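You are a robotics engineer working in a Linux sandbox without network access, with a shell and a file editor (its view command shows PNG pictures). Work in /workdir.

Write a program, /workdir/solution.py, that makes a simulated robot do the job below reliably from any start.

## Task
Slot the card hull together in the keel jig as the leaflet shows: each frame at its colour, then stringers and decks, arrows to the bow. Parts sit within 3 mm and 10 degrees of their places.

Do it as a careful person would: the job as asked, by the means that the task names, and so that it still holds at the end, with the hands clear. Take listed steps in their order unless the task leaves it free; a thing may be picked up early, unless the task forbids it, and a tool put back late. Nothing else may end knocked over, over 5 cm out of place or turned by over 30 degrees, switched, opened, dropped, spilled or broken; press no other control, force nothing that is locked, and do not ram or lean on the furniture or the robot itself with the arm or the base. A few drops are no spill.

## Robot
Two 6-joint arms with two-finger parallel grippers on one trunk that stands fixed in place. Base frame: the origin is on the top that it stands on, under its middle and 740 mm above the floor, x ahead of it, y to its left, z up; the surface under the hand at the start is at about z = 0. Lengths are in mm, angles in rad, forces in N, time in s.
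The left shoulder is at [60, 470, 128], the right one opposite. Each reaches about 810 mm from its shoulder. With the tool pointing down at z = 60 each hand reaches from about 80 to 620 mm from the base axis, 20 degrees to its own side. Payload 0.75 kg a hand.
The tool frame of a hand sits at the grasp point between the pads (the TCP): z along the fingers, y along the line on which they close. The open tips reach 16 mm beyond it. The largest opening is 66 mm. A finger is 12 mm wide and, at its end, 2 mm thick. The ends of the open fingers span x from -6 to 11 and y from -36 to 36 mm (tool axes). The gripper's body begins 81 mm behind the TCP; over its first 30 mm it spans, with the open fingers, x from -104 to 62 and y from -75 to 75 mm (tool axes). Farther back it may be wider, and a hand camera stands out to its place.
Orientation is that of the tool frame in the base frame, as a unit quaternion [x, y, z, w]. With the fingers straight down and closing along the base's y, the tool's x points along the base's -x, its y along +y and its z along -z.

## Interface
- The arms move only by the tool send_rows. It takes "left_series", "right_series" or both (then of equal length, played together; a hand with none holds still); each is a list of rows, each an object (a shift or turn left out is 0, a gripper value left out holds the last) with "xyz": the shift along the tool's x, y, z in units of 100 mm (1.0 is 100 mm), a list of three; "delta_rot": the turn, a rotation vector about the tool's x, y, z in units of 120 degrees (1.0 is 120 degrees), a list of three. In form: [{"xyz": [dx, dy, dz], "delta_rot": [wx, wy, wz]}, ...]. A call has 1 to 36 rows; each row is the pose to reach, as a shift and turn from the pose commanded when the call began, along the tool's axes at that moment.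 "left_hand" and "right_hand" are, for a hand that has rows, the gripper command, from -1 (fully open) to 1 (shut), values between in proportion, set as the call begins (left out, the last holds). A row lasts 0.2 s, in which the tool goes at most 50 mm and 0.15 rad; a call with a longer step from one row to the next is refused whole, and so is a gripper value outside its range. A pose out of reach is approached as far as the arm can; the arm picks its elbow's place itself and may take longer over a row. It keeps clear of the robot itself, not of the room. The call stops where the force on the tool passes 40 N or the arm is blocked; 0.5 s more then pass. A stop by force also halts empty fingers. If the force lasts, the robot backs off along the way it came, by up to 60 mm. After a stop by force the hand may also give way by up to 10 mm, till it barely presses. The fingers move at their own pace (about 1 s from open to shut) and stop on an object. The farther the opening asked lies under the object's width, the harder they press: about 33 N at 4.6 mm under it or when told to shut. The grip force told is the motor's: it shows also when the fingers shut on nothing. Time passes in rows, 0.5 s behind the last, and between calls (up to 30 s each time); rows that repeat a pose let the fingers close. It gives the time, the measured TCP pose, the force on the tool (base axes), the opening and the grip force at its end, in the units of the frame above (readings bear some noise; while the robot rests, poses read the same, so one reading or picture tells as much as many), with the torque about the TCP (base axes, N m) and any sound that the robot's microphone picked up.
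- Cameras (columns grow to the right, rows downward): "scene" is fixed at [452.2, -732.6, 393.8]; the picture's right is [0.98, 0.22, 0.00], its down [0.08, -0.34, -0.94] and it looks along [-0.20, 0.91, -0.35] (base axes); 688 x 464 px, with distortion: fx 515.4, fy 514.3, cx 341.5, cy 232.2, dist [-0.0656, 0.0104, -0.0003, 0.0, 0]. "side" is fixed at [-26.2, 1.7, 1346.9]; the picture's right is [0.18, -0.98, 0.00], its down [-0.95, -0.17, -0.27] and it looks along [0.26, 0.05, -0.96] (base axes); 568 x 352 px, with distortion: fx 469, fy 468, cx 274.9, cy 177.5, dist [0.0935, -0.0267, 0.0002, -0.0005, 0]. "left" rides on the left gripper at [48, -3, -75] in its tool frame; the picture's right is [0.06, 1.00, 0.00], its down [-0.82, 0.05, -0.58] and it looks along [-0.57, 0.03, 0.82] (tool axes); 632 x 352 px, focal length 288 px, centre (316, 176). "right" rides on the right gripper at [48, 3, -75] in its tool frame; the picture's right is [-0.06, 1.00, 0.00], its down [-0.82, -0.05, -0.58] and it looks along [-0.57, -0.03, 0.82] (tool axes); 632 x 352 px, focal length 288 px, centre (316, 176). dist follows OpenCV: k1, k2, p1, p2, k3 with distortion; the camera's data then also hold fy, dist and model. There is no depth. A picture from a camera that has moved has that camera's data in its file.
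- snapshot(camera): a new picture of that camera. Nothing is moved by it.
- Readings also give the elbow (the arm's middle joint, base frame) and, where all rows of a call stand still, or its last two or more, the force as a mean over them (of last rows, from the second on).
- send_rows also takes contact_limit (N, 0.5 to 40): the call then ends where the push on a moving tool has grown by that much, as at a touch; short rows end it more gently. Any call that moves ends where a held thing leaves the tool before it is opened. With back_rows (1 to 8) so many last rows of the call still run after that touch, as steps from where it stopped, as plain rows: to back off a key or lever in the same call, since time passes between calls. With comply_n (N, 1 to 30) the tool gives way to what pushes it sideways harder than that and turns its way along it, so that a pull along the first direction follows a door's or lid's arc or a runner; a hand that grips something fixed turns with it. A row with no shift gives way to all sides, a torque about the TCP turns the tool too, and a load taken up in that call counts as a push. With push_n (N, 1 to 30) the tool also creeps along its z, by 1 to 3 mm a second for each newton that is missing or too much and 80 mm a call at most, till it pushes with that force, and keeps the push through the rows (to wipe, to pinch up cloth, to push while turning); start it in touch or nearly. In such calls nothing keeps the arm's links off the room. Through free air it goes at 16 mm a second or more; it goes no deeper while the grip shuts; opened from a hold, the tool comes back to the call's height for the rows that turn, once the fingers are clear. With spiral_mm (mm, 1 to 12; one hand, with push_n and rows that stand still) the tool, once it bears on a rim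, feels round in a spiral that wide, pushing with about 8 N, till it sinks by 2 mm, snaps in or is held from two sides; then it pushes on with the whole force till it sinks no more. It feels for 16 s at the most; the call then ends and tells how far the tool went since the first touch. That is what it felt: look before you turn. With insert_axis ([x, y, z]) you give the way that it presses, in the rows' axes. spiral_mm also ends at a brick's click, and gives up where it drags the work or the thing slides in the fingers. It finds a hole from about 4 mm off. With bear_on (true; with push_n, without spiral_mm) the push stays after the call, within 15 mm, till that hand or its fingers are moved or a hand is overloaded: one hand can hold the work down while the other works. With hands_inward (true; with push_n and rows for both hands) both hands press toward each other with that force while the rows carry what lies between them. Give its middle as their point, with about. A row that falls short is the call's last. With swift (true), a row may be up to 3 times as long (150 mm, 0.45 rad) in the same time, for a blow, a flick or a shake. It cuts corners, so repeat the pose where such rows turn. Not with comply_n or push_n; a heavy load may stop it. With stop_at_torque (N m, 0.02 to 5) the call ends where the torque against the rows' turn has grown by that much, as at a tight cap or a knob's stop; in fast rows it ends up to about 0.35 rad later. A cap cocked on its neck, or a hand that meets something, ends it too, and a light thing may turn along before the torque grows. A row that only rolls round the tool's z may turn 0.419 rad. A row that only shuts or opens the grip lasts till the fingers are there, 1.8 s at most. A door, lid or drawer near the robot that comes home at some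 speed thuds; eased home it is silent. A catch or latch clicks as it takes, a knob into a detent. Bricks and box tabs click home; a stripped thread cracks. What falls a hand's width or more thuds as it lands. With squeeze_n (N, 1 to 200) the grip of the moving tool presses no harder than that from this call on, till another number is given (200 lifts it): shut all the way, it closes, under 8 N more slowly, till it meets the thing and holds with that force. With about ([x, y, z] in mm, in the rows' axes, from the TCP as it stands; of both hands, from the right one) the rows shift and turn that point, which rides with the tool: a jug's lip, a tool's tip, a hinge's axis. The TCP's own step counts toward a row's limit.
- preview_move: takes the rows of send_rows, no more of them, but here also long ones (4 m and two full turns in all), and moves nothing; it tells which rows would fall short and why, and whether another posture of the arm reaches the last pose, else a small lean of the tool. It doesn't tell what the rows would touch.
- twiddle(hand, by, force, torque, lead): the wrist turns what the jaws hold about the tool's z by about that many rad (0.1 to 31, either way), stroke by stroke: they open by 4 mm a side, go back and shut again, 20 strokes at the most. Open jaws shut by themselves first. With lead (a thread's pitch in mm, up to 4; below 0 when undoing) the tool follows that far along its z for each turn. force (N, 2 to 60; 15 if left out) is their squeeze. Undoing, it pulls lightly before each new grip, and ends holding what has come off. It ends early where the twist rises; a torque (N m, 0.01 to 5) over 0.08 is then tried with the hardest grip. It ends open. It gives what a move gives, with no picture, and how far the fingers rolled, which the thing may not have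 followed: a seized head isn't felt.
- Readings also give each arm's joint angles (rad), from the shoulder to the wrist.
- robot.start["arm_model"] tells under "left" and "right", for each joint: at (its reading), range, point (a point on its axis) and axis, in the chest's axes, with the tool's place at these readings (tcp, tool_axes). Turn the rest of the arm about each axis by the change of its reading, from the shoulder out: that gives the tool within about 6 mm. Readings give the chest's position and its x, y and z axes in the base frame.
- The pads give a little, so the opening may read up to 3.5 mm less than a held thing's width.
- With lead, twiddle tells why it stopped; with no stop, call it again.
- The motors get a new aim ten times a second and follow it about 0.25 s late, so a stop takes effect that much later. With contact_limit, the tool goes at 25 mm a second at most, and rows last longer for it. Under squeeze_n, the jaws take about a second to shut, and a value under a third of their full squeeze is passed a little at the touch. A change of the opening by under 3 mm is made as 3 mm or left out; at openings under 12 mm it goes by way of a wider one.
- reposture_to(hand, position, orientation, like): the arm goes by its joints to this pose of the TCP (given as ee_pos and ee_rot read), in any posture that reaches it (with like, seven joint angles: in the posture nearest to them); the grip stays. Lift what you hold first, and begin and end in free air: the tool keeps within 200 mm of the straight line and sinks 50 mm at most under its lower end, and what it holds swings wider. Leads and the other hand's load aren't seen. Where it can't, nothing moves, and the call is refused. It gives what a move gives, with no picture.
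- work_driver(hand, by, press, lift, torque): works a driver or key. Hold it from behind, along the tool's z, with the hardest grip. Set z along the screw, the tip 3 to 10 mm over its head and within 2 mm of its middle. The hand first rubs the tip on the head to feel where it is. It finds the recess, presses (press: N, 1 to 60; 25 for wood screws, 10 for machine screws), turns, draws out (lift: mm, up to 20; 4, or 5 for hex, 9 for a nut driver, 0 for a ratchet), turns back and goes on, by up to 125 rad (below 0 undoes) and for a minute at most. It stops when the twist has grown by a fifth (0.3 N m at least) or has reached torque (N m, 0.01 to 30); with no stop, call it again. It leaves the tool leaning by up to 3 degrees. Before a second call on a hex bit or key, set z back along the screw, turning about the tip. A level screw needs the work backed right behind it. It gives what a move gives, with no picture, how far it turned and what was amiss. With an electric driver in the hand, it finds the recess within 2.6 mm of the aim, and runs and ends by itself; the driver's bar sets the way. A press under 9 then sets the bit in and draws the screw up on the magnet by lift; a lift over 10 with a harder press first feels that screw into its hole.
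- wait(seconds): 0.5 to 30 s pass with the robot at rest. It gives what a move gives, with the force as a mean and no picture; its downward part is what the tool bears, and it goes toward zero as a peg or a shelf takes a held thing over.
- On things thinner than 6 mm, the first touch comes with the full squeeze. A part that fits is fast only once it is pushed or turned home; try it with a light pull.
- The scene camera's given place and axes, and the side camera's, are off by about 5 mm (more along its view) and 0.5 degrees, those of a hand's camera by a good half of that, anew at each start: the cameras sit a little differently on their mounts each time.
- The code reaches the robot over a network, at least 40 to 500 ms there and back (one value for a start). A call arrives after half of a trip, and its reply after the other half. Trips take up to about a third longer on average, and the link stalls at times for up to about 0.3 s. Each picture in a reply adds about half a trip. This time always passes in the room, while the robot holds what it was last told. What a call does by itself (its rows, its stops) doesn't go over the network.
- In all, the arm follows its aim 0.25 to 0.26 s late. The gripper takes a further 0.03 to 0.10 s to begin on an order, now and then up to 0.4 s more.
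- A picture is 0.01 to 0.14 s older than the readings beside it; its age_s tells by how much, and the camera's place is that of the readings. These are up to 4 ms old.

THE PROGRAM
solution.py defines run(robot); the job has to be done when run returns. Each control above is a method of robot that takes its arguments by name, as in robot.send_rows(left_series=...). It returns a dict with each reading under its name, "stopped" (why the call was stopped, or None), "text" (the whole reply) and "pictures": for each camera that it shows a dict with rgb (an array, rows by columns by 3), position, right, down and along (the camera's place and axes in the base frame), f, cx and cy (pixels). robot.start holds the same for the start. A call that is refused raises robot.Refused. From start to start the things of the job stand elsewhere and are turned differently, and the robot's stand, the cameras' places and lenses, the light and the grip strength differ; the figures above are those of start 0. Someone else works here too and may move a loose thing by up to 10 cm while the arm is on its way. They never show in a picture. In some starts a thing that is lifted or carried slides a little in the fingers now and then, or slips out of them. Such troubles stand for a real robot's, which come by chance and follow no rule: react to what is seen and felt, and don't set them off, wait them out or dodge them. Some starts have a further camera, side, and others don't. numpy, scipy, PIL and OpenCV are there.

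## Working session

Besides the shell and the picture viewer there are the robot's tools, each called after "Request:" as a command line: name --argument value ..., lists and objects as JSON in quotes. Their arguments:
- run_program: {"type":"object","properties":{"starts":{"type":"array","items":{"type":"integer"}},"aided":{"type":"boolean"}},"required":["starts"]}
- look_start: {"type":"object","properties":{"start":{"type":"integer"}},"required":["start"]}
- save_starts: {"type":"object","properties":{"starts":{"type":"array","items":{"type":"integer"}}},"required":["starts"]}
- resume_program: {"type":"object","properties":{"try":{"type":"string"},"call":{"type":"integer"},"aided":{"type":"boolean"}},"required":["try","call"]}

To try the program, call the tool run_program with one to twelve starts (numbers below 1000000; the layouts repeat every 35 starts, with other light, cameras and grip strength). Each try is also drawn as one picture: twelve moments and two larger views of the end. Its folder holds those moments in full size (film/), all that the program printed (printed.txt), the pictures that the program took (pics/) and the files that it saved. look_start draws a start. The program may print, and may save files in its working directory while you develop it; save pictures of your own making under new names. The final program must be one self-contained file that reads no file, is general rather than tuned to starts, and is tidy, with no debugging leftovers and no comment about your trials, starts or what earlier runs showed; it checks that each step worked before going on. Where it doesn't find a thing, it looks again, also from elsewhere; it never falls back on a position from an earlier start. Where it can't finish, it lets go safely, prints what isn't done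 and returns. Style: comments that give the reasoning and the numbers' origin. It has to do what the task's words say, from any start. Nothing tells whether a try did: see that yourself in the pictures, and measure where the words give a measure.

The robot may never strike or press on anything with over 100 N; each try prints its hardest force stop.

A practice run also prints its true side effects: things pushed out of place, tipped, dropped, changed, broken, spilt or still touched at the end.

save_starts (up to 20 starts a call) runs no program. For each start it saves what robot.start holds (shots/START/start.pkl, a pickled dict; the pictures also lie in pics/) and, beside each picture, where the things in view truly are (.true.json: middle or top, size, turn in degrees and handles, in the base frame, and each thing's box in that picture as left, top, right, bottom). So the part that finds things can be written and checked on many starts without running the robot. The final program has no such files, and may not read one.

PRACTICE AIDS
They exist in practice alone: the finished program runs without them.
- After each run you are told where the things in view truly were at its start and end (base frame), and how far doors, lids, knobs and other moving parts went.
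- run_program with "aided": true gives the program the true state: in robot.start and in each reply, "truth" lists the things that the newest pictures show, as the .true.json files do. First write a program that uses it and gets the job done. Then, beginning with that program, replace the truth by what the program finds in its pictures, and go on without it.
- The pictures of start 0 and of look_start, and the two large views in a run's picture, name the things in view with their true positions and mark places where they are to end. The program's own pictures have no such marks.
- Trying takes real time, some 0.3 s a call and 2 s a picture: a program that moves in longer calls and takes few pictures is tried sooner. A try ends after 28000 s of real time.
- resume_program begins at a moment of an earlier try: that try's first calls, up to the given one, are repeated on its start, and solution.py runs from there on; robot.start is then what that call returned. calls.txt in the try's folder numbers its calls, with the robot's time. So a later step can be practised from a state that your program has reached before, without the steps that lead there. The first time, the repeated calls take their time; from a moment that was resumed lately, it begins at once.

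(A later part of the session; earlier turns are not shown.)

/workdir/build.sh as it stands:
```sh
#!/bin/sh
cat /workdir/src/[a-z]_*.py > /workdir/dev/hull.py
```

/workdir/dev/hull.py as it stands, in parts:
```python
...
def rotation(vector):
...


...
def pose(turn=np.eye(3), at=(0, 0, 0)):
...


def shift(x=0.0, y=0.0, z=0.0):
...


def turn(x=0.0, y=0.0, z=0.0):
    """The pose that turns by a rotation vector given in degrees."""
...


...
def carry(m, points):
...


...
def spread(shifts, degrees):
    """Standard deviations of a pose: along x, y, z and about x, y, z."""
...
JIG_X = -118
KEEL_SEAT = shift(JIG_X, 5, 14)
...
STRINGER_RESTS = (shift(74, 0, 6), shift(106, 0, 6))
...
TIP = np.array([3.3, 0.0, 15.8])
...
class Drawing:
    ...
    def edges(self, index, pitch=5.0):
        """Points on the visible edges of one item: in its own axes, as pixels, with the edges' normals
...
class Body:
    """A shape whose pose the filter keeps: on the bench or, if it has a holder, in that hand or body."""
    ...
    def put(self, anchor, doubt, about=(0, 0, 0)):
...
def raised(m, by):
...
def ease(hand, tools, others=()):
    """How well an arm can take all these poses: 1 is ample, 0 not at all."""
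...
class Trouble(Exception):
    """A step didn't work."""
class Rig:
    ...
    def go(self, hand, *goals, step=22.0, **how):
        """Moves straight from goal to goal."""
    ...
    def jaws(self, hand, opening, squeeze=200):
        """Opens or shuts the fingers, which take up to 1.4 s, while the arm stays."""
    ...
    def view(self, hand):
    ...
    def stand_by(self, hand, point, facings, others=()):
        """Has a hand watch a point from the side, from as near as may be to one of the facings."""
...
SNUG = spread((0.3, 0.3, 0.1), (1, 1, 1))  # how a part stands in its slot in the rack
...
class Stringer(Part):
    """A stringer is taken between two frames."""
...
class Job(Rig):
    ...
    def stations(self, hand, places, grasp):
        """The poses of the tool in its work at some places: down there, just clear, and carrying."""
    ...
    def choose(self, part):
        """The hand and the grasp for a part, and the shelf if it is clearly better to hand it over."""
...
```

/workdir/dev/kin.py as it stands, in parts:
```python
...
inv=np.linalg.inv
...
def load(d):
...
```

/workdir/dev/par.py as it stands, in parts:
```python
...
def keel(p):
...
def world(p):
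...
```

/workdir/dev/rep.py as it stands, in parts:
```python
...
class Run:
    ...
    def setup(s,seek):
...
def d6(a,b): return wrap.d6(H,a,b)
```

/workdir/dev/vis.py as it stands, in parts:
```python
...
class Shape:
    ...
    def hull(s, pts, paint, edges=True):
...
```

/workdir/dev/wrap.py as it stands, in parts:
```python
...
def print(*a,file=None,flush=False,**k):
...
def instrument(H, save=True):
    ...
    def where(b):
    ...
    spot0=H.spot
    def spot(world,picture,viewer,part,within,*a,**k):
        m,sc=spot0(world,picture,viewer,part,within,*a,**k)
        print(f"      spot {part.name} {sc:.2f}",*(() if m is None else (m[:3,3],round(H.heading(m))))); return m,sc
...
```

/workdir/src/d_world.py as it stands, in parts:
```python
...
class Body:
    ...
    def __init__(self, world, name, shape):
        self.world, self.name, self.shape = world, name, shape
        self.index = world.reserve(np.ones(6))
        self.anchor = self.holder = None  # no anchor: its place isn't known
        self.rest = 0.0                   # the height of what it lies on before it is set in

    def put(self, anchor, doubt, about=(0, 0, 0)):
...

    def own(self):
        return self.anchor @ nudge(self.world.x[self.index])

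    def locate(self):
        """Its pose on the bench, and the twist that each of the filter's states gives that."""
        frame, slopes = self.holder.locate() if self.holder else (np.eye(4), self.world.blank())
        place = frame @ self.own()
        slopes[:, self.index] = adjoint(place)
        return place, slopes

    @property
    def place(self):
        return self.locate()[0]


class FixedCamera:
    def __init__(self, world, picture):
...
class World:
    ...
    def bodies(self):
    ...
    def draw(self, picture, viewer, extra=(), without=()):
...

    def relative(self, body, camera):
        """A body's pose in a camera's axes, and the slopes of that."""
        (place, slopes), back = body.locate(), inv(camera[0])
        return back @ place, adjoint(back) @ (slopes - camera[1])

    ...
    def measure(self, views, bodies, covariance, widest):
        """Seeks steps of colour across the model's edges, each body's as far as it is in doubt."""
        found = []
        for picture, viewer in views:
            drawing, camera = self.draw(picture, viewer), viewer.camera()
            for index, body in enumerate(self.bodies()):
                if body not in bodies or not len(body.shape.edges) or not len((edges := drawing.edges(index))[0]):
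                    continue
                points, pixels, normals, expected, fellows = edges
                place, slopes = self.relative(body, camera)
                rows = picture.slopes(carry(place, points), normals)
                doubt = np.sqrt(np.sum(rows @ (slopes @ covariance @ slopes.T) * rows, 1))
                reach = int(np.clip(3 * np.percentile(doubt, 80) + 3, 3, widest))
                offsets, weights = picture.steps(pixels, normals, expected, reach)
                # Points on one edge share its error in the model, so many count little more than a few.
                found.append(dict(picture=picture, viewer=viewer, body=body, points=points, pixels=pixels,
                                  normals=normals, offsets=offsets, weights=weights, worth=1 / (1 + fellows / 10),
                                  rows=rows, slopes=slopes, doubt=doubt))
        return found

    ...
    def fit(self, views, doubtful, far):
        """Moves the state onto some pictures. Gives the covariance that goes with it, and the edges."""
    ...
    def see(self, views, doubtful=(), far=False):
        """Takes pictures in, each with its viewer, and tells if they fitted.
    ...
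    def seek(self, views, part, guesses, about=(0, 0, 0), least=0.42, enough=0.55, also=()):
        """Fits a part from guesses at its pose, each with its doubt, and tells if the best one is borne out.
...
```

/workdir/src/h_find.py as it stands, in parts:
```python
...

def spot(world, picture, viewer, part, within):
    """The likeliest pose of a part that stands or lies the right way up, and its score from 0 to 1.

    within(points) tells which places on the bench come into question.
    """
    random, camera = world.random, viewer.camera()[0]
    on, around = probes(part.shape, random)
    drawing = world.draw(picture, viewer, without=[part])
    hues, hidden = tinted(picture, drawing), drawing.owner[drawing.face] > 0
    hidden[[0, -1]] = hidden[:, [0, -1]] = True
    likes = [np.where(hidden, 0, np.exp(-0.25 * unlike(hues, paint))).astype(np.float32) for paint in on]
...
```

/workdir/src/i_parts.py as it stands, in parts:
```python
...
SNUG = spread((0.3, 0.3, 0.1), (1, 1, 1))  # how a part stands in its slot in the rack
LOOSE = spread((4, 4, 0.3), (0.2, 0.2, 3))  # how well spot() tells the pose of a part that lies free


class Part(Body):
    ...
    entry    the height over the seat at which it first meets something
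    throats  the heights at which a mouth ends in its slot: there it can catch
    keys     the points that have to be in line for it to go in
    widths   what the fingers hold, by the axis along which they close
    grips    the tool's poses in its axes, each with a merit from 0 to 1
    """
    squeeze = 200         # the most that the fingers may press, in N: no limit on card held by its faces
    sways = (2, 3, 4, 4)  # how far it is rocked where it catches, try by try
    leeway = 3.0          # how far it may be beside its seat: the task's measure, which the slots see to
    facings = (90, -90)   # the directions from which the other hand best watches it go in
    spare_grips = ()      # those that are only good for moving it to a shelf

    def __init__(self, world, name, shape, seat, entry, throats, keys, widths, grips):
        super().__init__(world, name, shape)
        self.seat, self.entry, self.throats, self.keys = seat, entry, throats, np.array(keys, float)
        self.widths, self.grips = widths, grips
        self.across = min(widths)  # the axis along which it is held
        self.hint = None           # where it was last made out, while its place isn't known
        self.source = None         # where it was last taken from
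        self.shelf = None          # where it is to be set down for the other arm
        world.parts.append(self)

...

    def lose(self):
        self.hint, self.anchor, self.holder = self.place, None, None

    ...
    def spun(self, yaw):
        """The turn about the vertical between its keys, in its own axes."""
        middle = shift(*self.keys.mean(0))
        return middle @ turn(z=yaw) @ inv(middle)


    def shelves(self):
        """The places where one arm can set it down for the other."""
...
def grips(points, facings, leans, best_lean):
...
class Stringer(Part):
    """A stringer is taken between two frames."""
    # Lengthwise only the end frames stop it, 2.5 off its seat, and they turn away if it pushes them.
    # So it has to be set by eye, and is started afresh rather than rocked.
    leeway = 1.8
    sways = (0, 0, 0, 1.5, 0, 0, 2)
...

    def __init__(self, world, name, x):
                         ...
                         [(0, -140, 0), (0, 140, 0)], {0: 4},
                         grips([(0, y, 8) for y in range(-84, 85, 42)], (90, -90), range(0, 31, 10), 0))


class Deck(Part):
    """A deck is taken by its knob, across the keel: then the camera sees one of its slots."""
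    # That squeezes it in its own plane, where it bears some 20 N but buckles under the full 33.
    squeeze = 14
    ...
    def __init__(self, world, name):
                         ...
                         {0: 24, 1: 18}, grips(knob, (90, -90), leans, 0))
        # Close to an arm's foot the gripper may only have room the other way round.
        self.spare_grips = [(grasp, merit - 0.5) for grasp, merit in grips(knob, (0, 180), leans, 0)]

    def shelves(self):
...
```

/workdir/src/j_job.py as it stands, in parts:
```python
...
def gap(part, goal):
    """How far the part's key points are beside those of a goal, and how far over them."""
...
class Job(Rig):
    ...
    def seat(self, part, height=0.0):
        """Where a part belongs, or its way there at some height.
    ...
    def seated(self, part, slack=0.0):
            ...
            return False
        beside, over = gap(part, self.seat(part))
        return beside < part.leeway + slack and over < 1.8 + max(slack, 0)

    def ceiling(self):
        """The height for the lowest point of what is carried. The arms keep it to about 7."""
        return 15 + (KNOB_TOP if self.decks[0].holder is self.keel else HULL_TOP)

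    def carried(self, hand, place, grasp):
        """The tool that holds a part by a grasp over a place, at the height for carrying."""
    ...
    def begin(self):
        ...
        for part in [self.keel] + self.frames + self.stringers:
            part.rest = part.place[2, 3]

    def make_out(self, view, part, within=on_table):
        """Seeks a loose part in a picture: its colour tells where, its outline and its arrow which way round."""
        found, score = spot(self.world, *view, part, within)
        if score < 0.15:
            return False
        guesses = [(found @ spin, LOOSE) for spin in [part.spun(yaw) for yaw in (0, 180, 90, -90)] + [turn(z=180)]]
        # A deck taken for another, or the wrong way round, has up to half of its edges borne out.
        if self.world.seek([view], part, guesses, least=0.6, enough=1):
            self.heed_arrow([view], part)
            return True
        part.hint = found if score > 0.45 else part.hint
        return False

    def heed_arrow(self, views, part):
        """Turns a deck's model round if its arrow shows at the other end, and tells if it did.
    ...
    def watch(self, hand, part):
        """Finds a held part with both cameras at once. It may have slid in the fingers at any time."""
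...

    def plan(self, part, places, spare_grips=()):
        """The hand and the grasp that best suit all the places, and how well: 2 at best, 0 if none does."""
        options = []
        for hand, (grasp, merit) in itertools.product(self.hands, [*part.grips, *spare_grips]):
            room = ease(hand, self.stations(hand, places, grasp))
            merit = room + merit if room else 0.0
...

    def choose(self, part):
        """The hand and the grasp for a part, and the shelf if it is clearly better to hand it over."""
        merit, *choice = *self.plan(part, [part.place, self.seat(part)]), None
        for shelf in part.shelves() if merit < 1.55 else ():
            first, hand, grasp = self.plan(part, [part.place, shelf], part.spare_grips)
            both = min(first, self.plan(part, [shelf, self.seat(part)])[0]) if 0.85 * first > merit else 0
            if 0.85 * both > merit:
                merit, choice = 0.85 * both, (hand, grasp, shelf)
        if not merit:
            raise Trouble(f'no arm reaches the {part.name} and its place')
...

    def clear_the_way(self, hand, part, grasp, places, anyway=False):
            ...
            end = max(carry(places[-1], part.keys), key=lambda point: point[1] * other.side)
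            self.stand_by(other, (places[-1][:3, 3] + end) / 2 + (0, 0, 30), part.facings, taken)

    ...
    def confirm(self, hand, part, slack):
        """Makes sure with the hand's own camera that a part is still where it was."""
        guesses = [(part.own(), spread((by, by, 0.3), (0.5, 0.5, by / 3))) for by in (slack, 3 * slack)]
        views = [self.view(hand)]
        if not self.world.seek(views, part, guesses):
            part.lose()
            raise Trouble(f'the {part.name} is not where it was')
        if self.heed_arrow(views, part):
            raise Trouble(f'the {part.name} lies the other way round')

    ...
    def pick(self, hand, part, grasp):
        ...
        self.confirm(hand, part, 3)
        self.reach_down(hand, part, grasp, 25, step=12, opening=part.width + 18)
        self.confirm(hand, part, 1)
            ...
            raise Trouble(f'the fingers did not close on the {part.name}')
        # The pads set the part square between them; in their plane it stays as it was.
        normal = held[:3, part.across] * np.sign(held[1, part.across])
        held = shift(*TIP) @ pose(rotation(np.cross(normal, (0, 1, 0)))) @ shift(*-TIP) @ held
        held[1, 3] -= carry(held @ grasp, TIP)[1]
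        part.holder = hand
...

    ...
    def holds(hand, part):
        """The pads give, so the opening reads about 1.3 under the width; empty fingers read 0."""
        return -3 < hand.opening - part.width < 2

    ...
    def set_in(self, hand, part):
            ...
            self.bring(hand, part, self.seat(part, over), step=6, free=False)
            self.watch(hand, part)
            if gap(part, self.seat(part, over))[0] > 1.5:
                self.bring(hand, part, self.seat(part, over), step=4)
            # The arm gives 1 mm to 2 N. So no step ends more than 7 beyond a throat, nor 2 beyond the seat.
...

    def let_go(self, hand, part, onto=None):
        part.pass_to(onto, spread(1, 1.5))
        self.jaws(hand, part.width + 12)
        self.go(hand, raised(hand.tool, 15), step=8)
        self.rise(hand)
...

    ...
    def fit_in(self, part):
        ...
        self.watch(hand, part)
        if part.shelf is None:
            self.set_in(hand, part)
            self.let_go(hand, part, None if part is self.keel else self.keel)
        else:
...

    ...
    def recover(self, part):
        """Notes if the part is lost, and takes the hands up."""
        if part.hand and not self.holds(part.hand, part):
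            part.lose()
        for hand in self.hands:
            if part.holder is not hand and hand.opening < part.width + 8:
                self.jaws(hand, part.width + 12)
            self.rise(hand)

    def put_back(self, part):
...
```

```bash
cd /workdir; rm -rf src_015; cp -r src src_015; python3 - <<'E'
import re
def sub(f,a,b,n=1):
    s=open(f).read(); assert s.count(a)==n,(f,a,s.count(a)); open(f,'w').write(s.replace(a,b))
# --- world
sub('src/d_world.py','''        self.rest = 0.0                   # the height of what it lies on before it is set in
''','')
sub('src/d_world.py','''    def own(self):
        return self.anchor''','''    def stress(self, points):
        """How much each of its edge points counts in a fit."""
        return 1.0

    def own(self):
        return self.anchor''')
sub('src/d_world.py','''                found.append(dict(picture=picture, viewer=viewer, body=body, points=points, pixels=pixels,
                                  normals=normals, offsets=offsets, weights=weights, worth=1 / (1 + fellows / 10),
                                  rows=rows, slopes=slopes, doubt=doubt))''','''                worth = body.stress(points) / (1 + fellows / 10)
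                found.append(dict(picture=picture, viewer=viewer, body=body, points=points, pixels=pixels,
                                  normals=normals, offsets=offsets, weights=weights, worth=worth,
                                  rows=rows, slopes=slopes, doubt=doubt))''')
sub('src/d_world.py','''    def relative(self, body, camera):''','''    def shows(self, picture, viewer, body):
        """Whether enough of a body is in view to seek it."""
        return len(self.draw(picture, viewer).edges(self.bodies().index(body))[0]) >= 25

    def relative(self, body, camera):''')
# --- spot
sub('src/h_find.py','def spot(world, picture, viewer, part, within):','def spot(world, picture, viewer, part, rest, within):')
sub('src/h_find.py','''    """The likeliest pose of a part that stands or lies the right way up, and its score from 0 to 1.
''','''    """The likeliest pose of a part that is the right way up at the height rest, and its score from 0 to 1.
''')
sub('src/h_find.py','part.rest','rest',3)
# --- parts
sub('src/i_parts.py','''LOOSE = spread((4, 4, 0.3), (0.2, 0.2, 3))  # how well spot() tells the pose of a part that lies free
''','''LOOSE = spread((4, 4, 0.3), (0.2, 0.2, 3))  # how well spot() tells the pose of a part that lies flat
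ASKEW = spread(6, (8, 8, 4))                # and of one that has fallen, and may lean on something
LEVELS = (0, 22, 70)                        # what that may land on: the table, the rack, the hull
''')
sub('src/i_parts.py','''    leeway = 3.0          # how far it may be beside its seat: the task's measure, which the slots see to
''','''    leeway = (3, 3)       # how far it may be off its seat in x and y: the task's measure
''')
sub('src/i_parts.py','''        self.hint = None           # where it was last made out, while its place isn't known
''','''        self.rest = 0.0            # the height of what it lies on; None if it has fallen
        self.hint = None           # where it was last made out, while its place isn't known
''')
sub('src/i_parts.py','''        return middle @ turn(z=yaw) @ inv(middle)


    def shelves''','''        return middle @ turn(z=yaw) @ inv(middle)

    def shelves''')
sub('src/i_parts.py','leeway = 1.8','leeway = (3, 1.8)')
sub('src/i_parts.py','''                         grips([(0, y, 8) for y in range(-84, 85, 42)], (90, -90), range(0, 31, 10), 0))
''','''                         grips([(0, y, 8) for y in range(-84, 85, 42)], (90, -90), range(0, 31, 10), 0))

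    def stress(self, points):
        """Only its short ends tell where it is lengthwise, so they count as much as the long edges."""
        return np.where(np.abs(points[:, 1]) > 139.5, 6.0, 1.0)
''')
sub('src/i_parts.py','''        # Close to an arm's foot the gripper may only have room the other way round.
        self.spare_grips = [(grasp, merit - 0.5) for grasp, merit in grips(knob, (0, 180), leans, 0)]
''','''        # Close to an arm's foot the gripper may only have room lengthwise, or over the knob's corners.
        self.spare_grips = [(grasp, merit - (0.7 if facing % 90 else 0.5)) for facing in range(0, 360, 15)
                            if facing % 180 != 90 for grasp, merit in grips(knob, [facing], leans, 0)]
''')
# --- job
J='src/j_job.py'
sub(J,'''        beside, over = gap(part, self.seat(part))
        return beside < part.leeway + slack and over < 1.8 + max(slack, 0)
''','''        miss = carry(part.place, part.keys) - carry(self.seat(part), part.keys)
        beside = norm(miss[:, :2] / np.add(part.leeway, slack), axis=1)
        return beside.max() < 1 and miss[:, 2].max() < 1.8 + max(slack, 0)
''')
sub(J,'''        """The height for the lowest point of what is carried. The arms keep it to about 7."""
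        return 15 + (''','''        """The height for what is carried. On the way the arm sags by up to 7, and a slip adds up to 15."""
        return 25 + (''')
sub(J,'''        found, score = spot(self.world, *view, part, within)
        if score < 0.15:
            return False
        guesses = [(found @ spin, LOOSE) for spin in [part.spun(yaw) for yaw in (0, 180, 90, -90)] + [turn(z=180)]]
        # A deck taken for another, or the wrong way round, has up to half of its edges borne out.
        if self.world.seek([view], part, guesses, least=0.6, enough=1):
            self.heed_arrow([view], part)
            return True
        part.hint = found if score > 0.45 else part.hint
        return False
''','''        rests, doubt = (LEVELS, ASKEW) if part.rest is None else ([part.rest], LOOSE)
        spots = [spot(self.world, *view, part, rest, within) for rest in rests]
        spins = [part.spun(yaw) for yaw in (0, 180, 90, -90)] + [turn(z=180)]
        guesses = [(place @ spin, doubt) for place, score in spots if score > 0.15 for spin in spins]
        # A deck taken for another, or the wrong way round, has up to half of its edges borne out.
        if self.world.seek([view], part, guesses, least=0.6, enough=1):
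            self.heed_arrow([view], part)
            return True
        place, score = max(spots, key=lambda found: found[1])
        part.hint = place if score > 0.45 else part.hint
        return False
''')
sub(J,'''    def plan(self, part, places, spare_grips=()):
        """The hand and the grasp that best suit all the places, and how well: 2 at best, 0 if none does."""
        options = []
        for hand, (grasp, merit) in itertools.product(self.hands, [*part.grips, *spare_grips]):
''','''    def plan(self, part, places, grasps):
        """The hand and the grasp that best suit all the places, and how well: 2 at best, 0 if none does."""
        options = []
        for hand, (grasp, merit) in itertools.product(self.hands, grasps):
''')
sub(J,'''        merit, *choice = *self.plan(part, [part.place, self.seat(part)]), None
        for shelf in part.shelves() if merit < 1.55 else ():
            first, hand, grasp = self.plan(part, [part.place, shelf], part.spare_grips)
            both = min(first, self.plan(part, [shelf, self.seat(part)])[0]) if 0.85 * first > merit else 0
            if 0.85 * both > merit:
                merit, choice = 0.85 * both, (hand, grasp, shelf)
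''','''        merit, *choice = *self.plan(part, [part.place, self.seat(part)], part.grips), None
        if merit < 1.55 and part.shelves():
            handy = sorted([*part.grips, *part.spare_grips], key=lambda one: -self.plan(part, [part.place], [one])[0])
            for shelf in part.shelves():
                first, hand, grasp = self.plan(part, [part.place, shelf], handy[:20])
                second = self.plan(part, [shelf, self.seat(part)], part.grips)[0] if 0.85 * first > merit else 0
                if 0.85 * min(first, second) > merit:
                    merit, choice = 0.85 * min(first, second), (hand, grasp, shelf)
''')
sub(J,'''            self.stand_by(other, (places[-1][:3, 3] + end) / 2 + (0, 0, 30), part.facings, taken)''',
'''            self.stand_by(other, 0.3 * places[-1][:3, 3] + 0.7 * end + (0, 0, 30), part.facings, taken)''')
sub(J,'''        guesses = [(part.own(), spread((by, by, 0.3), (0.5, 0.5, by / 3))) for by in (slack, 3 * slack)]
        views = [self.view(hand)]
        if not self.world.seek(views, part, guesses):
            part.lose()
            raise Trouble(f'the {part.name} is not where it was')
        if self.heed_arrow(views, part):
''','''        doubts = spread((slack, slack, 0.3), (0.5, 0.5, slack / 3)), spread(3 * slack, slack)
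        views = [self.view(hand)]
        if not self.world.shows(*views[0], part):  # the next look, from closer by, will tell
            self.world.see(views)
        elif not self.world.seek(views, part, [(part.own(), doubt) for doubt in doubts]):
            part.lose()
            raise Trouble(f'the {part.name} is not where it was')
        elif self.heed_arrow(views, part):
''')
sub(J,'opening=part.width + 18)','opening=part.span + 16)')
sub(J,'''        # The pads set the part square between them; in their plane it stays as it was.
        normal = held[:3, part.across] * np.sign(held[1, part.across])
        held = shift(*TIP) @ pose(rotation(np.cross(normal, (0, 1, 0)))) @ shift(*-TIP) @ held
''','''        if hand.opening < part.width + 1:  # the pads have set it square; in their plane it stays as it was
            normal = held[:3, part.across] * np.sign(held[1, part.across])
            held = shift(*TIP) @ pose(rotation(np.cross(normal, (0, 1, 0)))) @ shift(*-TIP) @ held
''')
sub(J,'return -3 < hand.opening - part.width < 2','return part.width - 3 < hand.opening < part.span + 2')
sub(J,'''        self.jaws(hand, part.width + 12)
        self.go(hand, raised(hand.tool, 15), step=8)''','''        self.jaws(hand, hand.opening + 13)
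        self.go(hand, raised(hand.tool, 15), step=8)''')
sub(J,'''        self.watch(hand, part)
        if part.shelf is None:
            self.set_in(hand, part)''','''        if part.shelf is None:
            self.watch(hand, part)
            self.set_in(hand, part)''')
sub(J,'''        if part.hand and not self.holds(part.hand, part):
            part.lose()
        for hand in self.hands:
            if part.holder is not hand and hand.opening < part.width + 8:
                self.jaws(hand, part.width + 12)
''','''        if part.hand and not self.holds(part.hand, part):
            part.lose()
            part.rest = None
        for hand in self.hands:
            if part.holder is not hand and hand.opening < part.span + 6:
                self.jaws(hand, part.span + 10)
''')
sub('src/i_parts.py','''    def lose(self):''','''    @property
    def span(self):
        """The width from corner to corner."""
        return norm(list(self.widths.values()))

    def lose(self):''')
E
grep -n "opening=part.span" src/j_job.py; sed -i 's/opening=part.span + 16)/opening=part.width + 18)/' src/j_job.py; ./build.sh; cat dev/t9.py dev/t10.py
```

```text
248:        self.reach_down(hand, part, grasp, 25, step=12, opening=part.span + 16)
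# planning only: best elbow per part in the layouts
from hull import *; import pickle,time,sys; from truths import truth
np.set_printoptions(suppress=True,linewidth=220,precision=1)
class R: start=pickle.load(open('../shots/0/start.pkl','rb'))
seen=set()
for s in map(int,sys.argv[1:]):
    T=truth(s); bx,by=T['black frame']['centre'][:2]
    J=Job(R); w=J.world; w.stand=shift(bx,by); print('start',s,'bench',bx,by)
    cols='blue yellow pink red black green purple orange teal'.split()
    J.keel.put(KEEL_REST,SNUG)
    for c,f in zip(FRAMES,J.frames): f.put(RACK_SLOTS[cols.index(c)],SNUG)
    for f,r in zip(J.stringers,STRINGER_RESTS): f.put(r,SNUG)
    for d in J.decks: t=T[d.name]; d.put(shift(t['centre'][0]-bx,t['centre'][1]-by)@turn(z=t['yaw']+90),SNUG)
    for p in J.parts:
        if (bx,by) in seen and p not in J.decks: p.put(KEEL_SEAT@p.seat,SNUG); continue
        out=[]; t0=time.time(); bad=0
        for k in range(4):
            try: h,g,p.shelf=J.choose(p)
            except Trouble: out.append('NONE'); bad=1; break
            goal=J.bound_for(p); tools=list(J.stations(h,(p.place,goal),g)); el=min(h.joints(t)[2] for t in tools); e=ease(h,tools)
            out.append(f'{h.name[0]} ease {ease(h,tools):.2f} y {carry(g,TIP)[1]:.0f} across {np.abs(g[:3,1]).argmax()} lean {np.degrees(np.arccos(-g[2,2])):.0f} elbow {el:.2f}'+('' if p.shelf is None else f' -> {p.shelf[1,3]:.0f}'))
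            bad|=el<0.85 or e<0.3 or p.shelf is not None
            p.put(goal,SNUG)
            if p.shelf is None: break
        if bad: print(f'   {p.name:14}',' | '.join(out),f'{time.time()-t0:.1f}s',flush=True)
    seen.add((bx,by))
from hull import *; import pickle,time,sys
np.set_printoptions(suppress=True,linewidth=220,precision=2)
class R: start=pickle.load(open('../shots/0/start.pkl','rb'))
import hull
bx,by=335,20
J=Job(R); w=J.world; w.stand=shift(bx,by); d=J.decks[3]; h=J.hands[0]; J.keel.put(KEEL_SEAT,SNUG); J.decks[0].holder=J.keel
def table(x,y,yaw):
    d.put(shift(x-bx,y-by)@turn(z=yaw+90),SNUG)
    for f in (90,-90,0,180):
      for l in range(-40,51,10):
        g=grip(np.array((0,10,8.5)),f,l); tools=list(J.stations(h,[d.place],g)); qs=[h.joints(t) for t in tools]
        if any(q is None for q in qs): continue
        room=min(h.chain.room(q) for q in qs); wall=[int(off_wall(balls(h,t,q))) for t,q in zip(tools,qs)]
        hull.WALL=1000; cl=[int(clearance(h,t,q)) for t,q in zip(tools,qs)]; hull.WALL=558
        if room>0 and min(cl)>-15 and min(wall)>-15: print('  ',f,l,f'room {room:.2f} wall {wall} rest {cl}',qs[0])
table(112,326,-4)
for y in (400,370,340,310,280):
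    row=[]
    for x in (0,30,60,90,120,150,180,210):
        n=0; m=0
        for yaw in range(0,360,30):
            d.put(shift(x-bx,y-by)@turn(z=yaw+90),SNUG)
            n+=any(ease(h,J.stations(h,[d.place],g))>0 for g,_ in d.grips+d.spare_grips)
        m=any(ease(h,J.stations(h,[d.place],grip(np.array((0,0,8.5)),f,l)))>0 for f in range(0,360,20) for l in range(-30,51,10))
        row.append(f'{n:2}{"*" if m else " "}')
    print(y,*row)
```

```bash
cd /workdir; sed -i 's/opening=part.width + 18)/opening=max(part.widths.values()) + 18)/' src/j_job.py; ./build.sh; cd dev; cat > t11.py <<'E'
from hull import *; import pickle,time,sys
np.set_printoptions(suppress=True,linewidth=220,precision=2)
class R: start=pickle.load(open('../shots/0/start.pkl','rb'))
bx,by=335,20
J=Job(R); w=J.world; w.stand=shift(bx,by); d=J.decks[3]; h=J.hands[0]; J.keel.put(KEEL_SEAT,SNUG); J.decks[0].holder=J.keel
rng=np.random.default_rng(0)
for y in (430,400,370,340,310,280):
    row=[]
    for x in (-30,0,30,60,90,120,150,180,210):
        d.put(shift(x-bx,y-by)@turn(z=rng.uniform(0,360)),SNUG); t=time.time()
        try:
            h,g,s=J.choose(d); e=ease(h,J.stations(h,[d.place],g))
            row.append(f'{e:.2f}{"D" if s is None else "S" if abs(g[:3,1]).max()>.999 else "K"}')
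        except Trouble: row.append('  -  ')
    print(y,*row,f'{time.time()-t:.1f}s',flush=True)
E
(python3 t11.py > /tmp/t11.txt 2>&1 &); python3 t9.py 0 2 3 5 7 10 11 12 22 24 26 28 32; cat /tmp/t11.txt
```

```text
start 0 bench 385.0 70.0
   yellow frame   r ease 0.54 y 0 across 1 lean 30 elbow 0.82 -> -40 | l ease 0.97 y 0 across 1 lean 20 elbow 1.09 0.4s
   black frame    l ease 0.86 y 0 across 1 lean 25 elbow 0.90 -> -80 | r ease 0.97 y 0 across 1 lean 20 elbow 0.96 1.2s
   bow deck       r ease 0.96 y -11 across 0 lean 10 elbow 0.90 -> -70 | l ease 0.75 y -11 across 0 lean 20 elbow 1.02 9.0s
start 2 bench 385.0 20.0
   yellow frame   r ease 0.97 y 0 across 1 lean 20 elbow 1.03 -> -40 | l ease 0.73 y 0 across 1 lean 30 elbow 0.91 0.4s
   purple frame   l ease 0.73 y 0 across 1 lean 30 elbow 0.91 -> -40 | r ease 0.97 y 0 across 1 lean 20 elbow 1.03 0.7s
   bow deck       r ease 0.96 y -11 across 0 lean 10 elbow 0.90 -> -20 | l ease 0.75 y -11 across 0 lean 20 elbow 1.02 8.6s
   stern deck     l ease 0.74 y 10 across 0 lean 10 elbow 0.89 -> -20 | r ease 0.75 y 10 across 0 lean 20 elbow 1.03 9.0s
start 3 bench 335.0 20.0
   yellow frame   r ease 0.97 y 0 across 1 lean 20 elbow 1.18 -> -40 | l ease 0.97 y 0 across 1 lean 20 elbow 0.91 0.4s
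   purple frame   l ease 0.97 y 0 across 1 lean 20 elbow 0.91 -> -40 | r ease 0.97 y 0 across 1 lean 20 elbow 1.18 0.6s
   bow deck       r ease 0.90 y -11 across 0 lean 0 elbow 0.87 -> -20 | l ease 0.90 y -11 across 0 lean 0 elbow 0.87 6.9s
start 5 bench 335.0 70.0
   yellow frame   r ease 0.86 y 0 across 1 lean 25 elbow 0.90 -> -40 | l ease 0.97 y 0 across 1 lean 20 elbow 1.24 0.5s
   black frame    l ease 0.97 y 0 across 1 lean 20 elbow 0.98 -> -80 | r ease 0.97 y 0 across 1 lean 20 elbow 1.12 0.9s
   bow deck       r ease 0.89 y -11 across 0 lean 0 elbow 0.86 -> -70 | l ease 0.96 y -11 across 0 lean 10 elbow 0.99 4.6s
   stern deck     l ease 0.63 y 10 across 1 lean 0 elbow 1.16 -> -30 | l ease 0.96 y 10 across 0 lean 10 elbow 0.92 4.8s
start 7 bench 385.0 70.0
   bow deck       r ease 0.75 y -11 across 0 lean 20 elbow 1.02 -> -70 | l ease 0.96 y -11 across 0 lean 10 elbow 0.90 5.5s
   stern deck     l ease 0.36 y 10 across 0 lean 0 elbow 0.90 -> -30 | l ease 0.75 y 10 across 0 lean 20 elbow 1.08 11.2s
start 10 bench 335.0 20.0
   bow deck       r ease 0.81 y -11 across 0 lean 0 elbow 0.92 -> -20 | l ease 0.96 y -11 across 0 lean 10 elbow 0.99 7.2s
   stern deck     l ease 0.64 y 10 across 0 lean 20 elbow 1.23 -> -20 | r ease 1.00 y 10 across 0 lean 0 elbow 0.91 5.1s
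start 11 bench 385.0 120.0
   keel           l ease 0.38 y 82 across 0 lean 0 elbow 0.84 1.1s
   blue frame     r ease 0.92 y 0 across 1 lean 20 elbow 0.88 -> -120 | l ease 0.92 y 0 across 1 lean 20 elbow 0.88 0.7s
   black frame    l ease 0.92 y 0 across 1 lean 20 elbow 0.88 -> -120 | r ease 0.92 y 0 across 1 lean 20 elbow 0.88 1.3s
   bow deck       r ease 0.65 y -11 across 0 lean 10 elbow 0.79 -> -120 | l ease 0.96 y -11 across 0 lean 10 elbow 0.90 3.5s
start 12 bench 335.0 120.0
   blue frame     r ease 0.73 y 0 across 1 lean 20 elbow 0.82 0.1s
   black frame    l ease 0.63 y 0 across 1 lean 25 elbow 0.81 0.1s
   bow deck       r ease 0.96 y -11 across 0 lean 10 elbow 1.13 -> -120 | l ease 0.96 y -11 across 0 lean 10 elbow 0.99 3.3s
start 22 bench 385.0 70.0
   bow deck       r ease 0.96 y -11 across 0 lean 10 elbow 0.90 -> -70 | l ease 0.75 y -11 across 0 lean 20 elbow 1.02 15.1s
start 24 bench 335.0 20.0
   bow deck       r ease 0.90 y -11 across 0 lean 0 elbow 0.87 -> -20 | l ease 0.90 y -11 across 0 lean 0 elbow 0.87 7.0s
start 26 bench 335.0 120.0
   bow deck       r ease 0.90 y -11 across 0 lean 0 elbow 0.87 -> -120 | l ease 0.90 y -11 across 0 lean 0 elbow 0.87 4.7s
start 28 bench 335.0 120.0
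   bow deck       r ease 0.96 y -11 across 0 lean 10 elbow 1.13 -> -120 | l ease 0.96 y -11 across 0 lean 10 elbow 0.99 3.6s
   middle deck    r ease 0.96 y 0 across 0 lean 10 elbow 0.96 -> -120 | l ease 0.96 y 0 across 0 lean 10 elbow 0.96 5.0s
start 32 bench 335.0 20.0
   bow deck       r ease 0.90 y -11 across 0 lean 0 elbow 0.87 -> -20 | l ease 0.90 y -11 across 0 lean 0 elbow 0.87 8.1s
   stern deck     l ease 0.75 y 10 across 1 lean 20 elbow 1.16 -> -20 | r ease 0.89 y 10 across 0 lean 0 elbow 0.87 8.5s
430 0.25K   -     -     -     -     -   0.49D 0.85D 0.79D 5.6s
400 0.47S   -     -     -     -   0.41K 0.49S 0.35D 0.77D 6.7s
370 0.85D 0.68D 0.30K   -   0.49K 0.49K 0.39S 0.92K 0.77S 8.4s
340 0.91S 0.92K 0.86K 0.81K 0.51D 0.16S 0.58S 0.48S 0.84S 8.7s
```

```bash
cd /workdir/dev; cat > t12.py <<'E'
from rep import *
import hull
np.set_printoptions(suppress=True,linewidth=220,precision=1)
cv2.setNumThreads(1)
stress=hull.Stringer.stress
for f in sys.argv[1:]:
    R=Run('../runs/'+f); print(f)
    for s in R.seeks:
        if 'stringer' not in s['part']: continue
        out=[]
        for mode in (0,1):
            hull.Stringer.stress=stress if mode else hull.Body.stress
            J,views,p=R.setup(s)
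            also=[J.keel] if len(views)==2 else []
            if also:
                pass
            ok=J.world.seek(views,p,s['guesses'],*s['a'],also=also)
            e=[(f"{f['support']:.2f}",int((abs(f['points'][:,1])>139.5).sum())) for f in J.world.edges if f['body'] is p]
            ref=J.seat(p) if abs(p.place[0,3]-JIG_X)<50 else STRINGER_RESTS[0]
            out.append(f"{'ok' if ok else 'NO'} y {d6(ref,p.place)[1]:5.1f} z {d6(ref,p.place)[2]:5.1f} own {(inv(s['guesses'][0][0])@p.own())[1,3]:5.1f} {e}")
        print(s['no'],s['part'][:4],'hand' if p.hand else '    ',' || '.join(out),flush=True)
E
python3 t12.py 015_start18 > /tmp/a.txt 2>&1 & python3 t12.py 014_start35 > /tmp/b.txt 2>&1; wait; cat /tmp/a.txt /tmp/b.txt
```

```text
015_start18
[129] far       ok y   4.1 z  -0.1 own   0.7 [('0.80', 1)] || ok y   4.1 z  -0.1 own   0.7 [('0.73', 1)]
[130] far       ok y   3.8 z  -0.1 own   0.0 [('0.78', 1)] || ok y   3.8 z  -0.1 own   0.1 [('0.70', 1)]
[132, 133] far  hand ok y  -3.2 z  38.7 own  -2.8 [('0.76', 4), ('0.66', 2)] || ok y  -3.5 z  38.8 own  -3.1 [('0.68', 4), ('0.57', 2)]
[134, 135] far  hand ok y  -1.1 z  19.3 own  -1.3 [('0.73', 6), ('0.71', 2)] || ok y  -1.2 z  19.6 own  -1.4 [('0.57', 6), ('0.59', 3)]
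[136, 137] far  hand ok y  -3.5 z   5.1 own  -1.4 [('0.74', 7), ('0.64', 2)] || ok y  -3.4 z   5.2 own  -1.3 [('0.57', 6), ('0.60', 2)]
[138, 139] far  hand ok y  -3.5 z  19.6 own  -2.4 [('0.77', 5), ('0.69', 2)] || ok y  -4.9 z  19.6 own  -3.9 [('0.62', 5), ('0.57', 1)]
[140, 141] far  hand ok y  -3.0 z   4.8 own  -1.5 [('0.74', 6), ('0.75', 2)] || ok y  -2.4 z   5.0 own  -0.9 [('0.61', 7), ('0.76', 2)]
[142, 143] far  hand ok y  -3.2 z  19.7 own  -2.4 [('0.76', 5), ('0.66', 4)] || ok y  -3.6 z  19.8 own  -2.8 [('0.62', 5), ('0.68', 4)]
[144, 145] far  hand ok y   0.1 z  -0.6 own  -1.4 [('0.73', 6), ('0.74', 3)] || ok y   0.1 z  -0.4 own  -1.4 [('0.56', 6), ('0.75', 3)]
[146, 147] far       ok y   0.3 z  -0.9 own   0.1 [('0.74', 6), ('0.71', 2)] || ok y  -4.2 z  -0.9 own  -4.4 [('0.67', 4), ('0.74', 1)]
[148] near      ok y   0.1 z  -0.2 own   0.1 [('0.82', 1)] || ok y   0.2 z  -0.2 own   0.3 [('0.83', 1)]
[149] near      ok y  -0.0 z  -0.2 own   0.0 [('0.80', 1)] || ok y  -0.0 z  -0.2 own  -0.0 [('0.81', 1)]
[151, 152] near hand ok y  -1.0 z  38.8 own  -0.0 [('0.74', 3), ('0.64', 1)] || ok y   0.8 z  38.8 own   1.7 [('0.75', 3), ('0.66', 1)]
[153, 154] near hand ok y   0.4 z  21.5 own   1.1 [('0.79', 5), ('0.66', 1)] || ok y   0.5 z  21.5 own   1.1 [('0.80', 5), ('0.59', 1)]
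[155, 156] near hand ok y  -0.5 z  -0.1 own   0.3 [('0.81', 3), ('0.74', 1)] || ok y  -0.4 z  -0.1 own   0.4 [('0.79', 4), ('0.74', 1)]
[157, 158] near      ok y  -0.6 z  -0.4 own   0.2 [('0.82', 3), ('0.81', 1)] || ok y  -0.5 z  -0.3 own   0.3 [('0.70', 4), ('0.82', 1)]
[159, 160] far       ok y  -0.7 z  -0.1 own  -0.7 [('0.81', 4), ('0.80', 3)] || ok y  -1.8 z   0.1 own  -1.8 [('0.84', 4), ('0.64', 3)]
[159, 160] near      ok y  -0.3 z  -0.2 own   0.0 [('0.80', 5), ('0.83', 3)] || ok y  -0.4 z  -0.3 own  -0.1 [('0.81', 5), ('0.84', 3)]
014_start35
[131] far       ok y  -0.7 z  -0.2 own  -0.6 [('0.83', 3)] || ok y  -0.7 z  -0.2 own  -0.6 [('0.84', 3)]
[132] far       ok y  -0.8 z  -0.2 own  -0.1 [('0.83', 3)] || ok y  -0.8 z  -0.2 own  -0.1 [('0.83', 3)]
[134, 135] far  hand ok y   1.3 z  38.6 own  -0.1 [('0.68', 7), ('0.75', 4)] || ok y   1.3 z  38.5 own  -0.1 [('0.75', 7), ('0.78', 3)]
[136, 137] far  hand ok y   1.4 z  19.3 own  -0.0 [('0.75', 6), ('0.72', 4)] || ok y   1.4 z  19.7 own  -0.1 [('0.76', 6), ('0.77', 3)]
[138, 139] far  hand ok y   0.6 z  -0.4 own  -0.2 [('0.77', 5), ('0.70', 4)] || ok y   0.5 z  -0.6 own  -0.2 [('0.61', 5), ('0.74', 3)]
[140, 141] far       ok y   0.5 z  -0.6 own  -0.3 [('0.79', 5), ('0.79', 3)] || ok y   0.5 z  -0.4 own  -0.3 [('0.74', 6), ('0.79', 5)]
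[142] near      ok y  -3.8 z  -0.1 own  -3.5 [('0.83', 1)] || ok y  -4.4 z  -0.0 own  -4.2 [('0.83', 1)]
[143] near      ok y  -3.8 z  -0.0 own  -0.0 [('0.80', 1)] || ok y  -3.8 z  -0.0 own  -0.1 [('0.81', 1)]
[145, 146] near hand ok y  -2.5 z  39.4 own  -3.1 [('0.62', 7), ('0.72', 1)] || ok y  -3.0 z  39.3 own  -3.7 [('0.74', 7), ('0.72', 1)]
[147, 148] near hand ok y  -0.3 z  20.0 own  -0.0 [('0.63', 7), ('0.76', 1)] || ok y  -0.3 z  19.9 own  -0.1 [('0.70', 5), ('0.76', 1)]
[149, 150] near hand ok y  -0.2 z  -0.1 own   0.2 [('0.72', 5), ('0.74', 1)] || ok y  -0.2 z  -0.1 own   0.2 [('0.77', 5), ('0.77', 1)]
[151, 152] near      ok y  -0.0 z  -0.1 own   0.1 [('0.75', 6), ('0.82', 1)] || ok y  -0.1 z  -0.1 own   0.1 [('0.78', 5), ('0.84', 1)]
[153, 154] far       ok y   0.8 z  -0.3 own   0.2 [('0.84', 4), ('0.80', 3)] || ok y   1.5 z   0.0 own   1.0 [('0.85', 3), ('0.79', 4)]
[153, 154] near      ok y  -0.3 z  -0.0 own  -0.2 [('0.81', 5), ('0.75', 5)] || ok y   0.0 z  -0.2 own   0.1 [('0.80', 6), ('0.80', 5)]
```

```bash
cd /workdir; ls runs/015_start18/ov | sed -n 130,150p | tr '\n' ' '; python3 dev/m.py v/a.png 2 scale=.62 runs/015_start18/ov/132_*.jpg runs/015_start18/ov/133_*.jpg runs/015_start18/ov/144_*.jpg runs/015_start18/ov/145_*.jpg runs/014_start35/ov/147_*.jpg runs/014_start35/ov/148_*.jpg
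```

```text
127_left.jpg 128_right.jpg 129_left.jpg 130_left.jpg 131_left.jpg 132_right.jpg 133_left.jpg 134_right.jpg 135_left.jpg 136_right.jpg 137_left.jpg 138_right.jpg 139_left.jpg 140_right.jpg 141_left.jpg 142_right.jpg 143_left.jpg 144_right.jpg 145_left.jpg 146_right.jpg 147_left.jpg 
```

View /workdir/v/a.png

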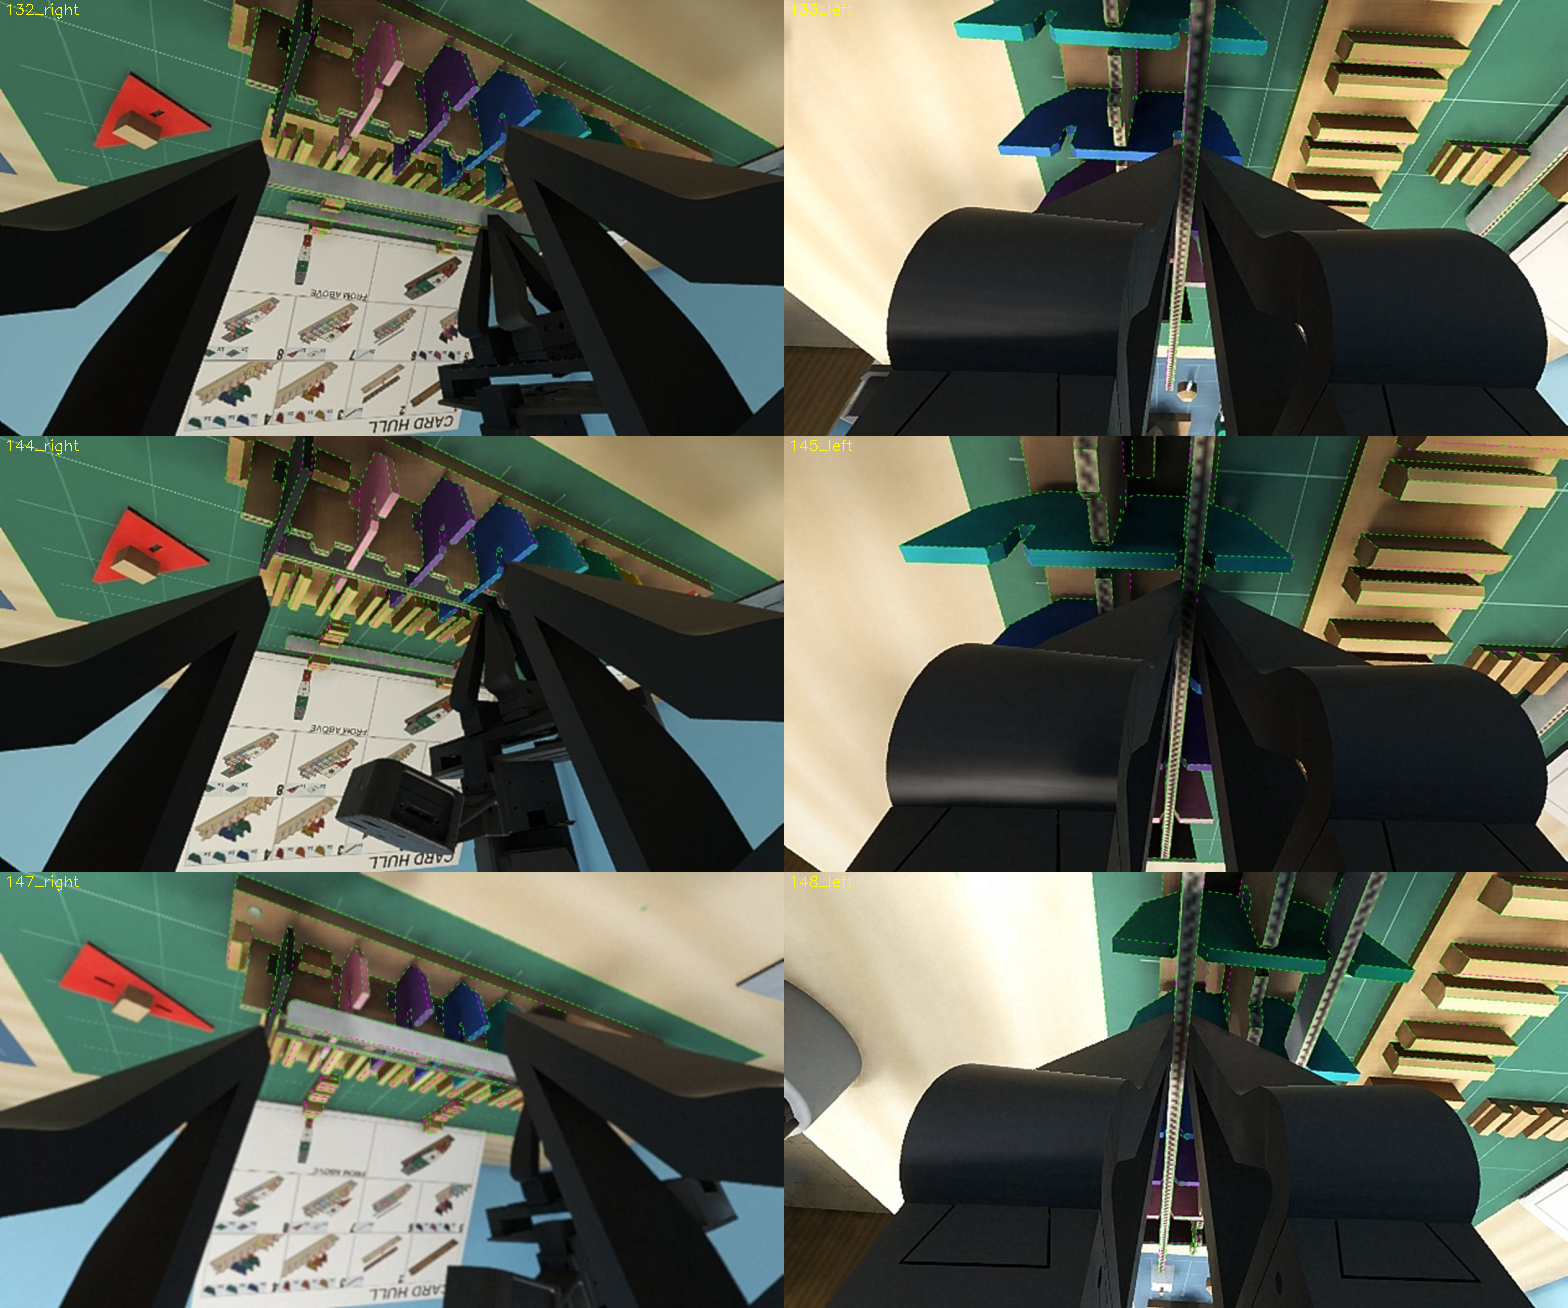

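```bash
cd /workdir; sed -i 's/0.3 \* places\[-1\]\[:3, 3\] + 0.7 \* end/0.2 * places[-1][:3, 3] + 0.8 * end/' src/j_job.py; sed -i 's/> 139.5, 6.0, 1.0)/> 139.5, 5.0, 1.0)/' src/i_parts.py; sed -i 's/def spot(world,picture,viewer,part,within,\*a,\*\*k):/def spot(world,picture,viewer,part,rest,*a,**k):/; s/m,sc=spot0(world,picture,viewer,part,within,\*a,\*\*k)/m,sc=spot0(world,picture,viewer,part,rest,*a,**k)/' dev/wrap.py; ./mkdev.sh; cat /tmp/t11.txt
```

```text
430 0.25K   -     -     -     -     -   0.49D 0.85D 0.79D 5.6s
400 0.47S   -     -     -     -   0.41K 0.49S 0.35D 0.77D 6.7s
370 0.85D 0.68D 0.30K   -   0.49K 0.49K 0.39S 0.92K 0.77S 8.4s
340 0.91S 0.92K 0.86K 0.81K 0.51D 0.16S 0.58S 0.48S 0.84S 8.7s
310 1.00S 0.64S 0.40S 0.77D 0.39S 0.48D 0.55S 0.74D 0.85S 7.6s
```

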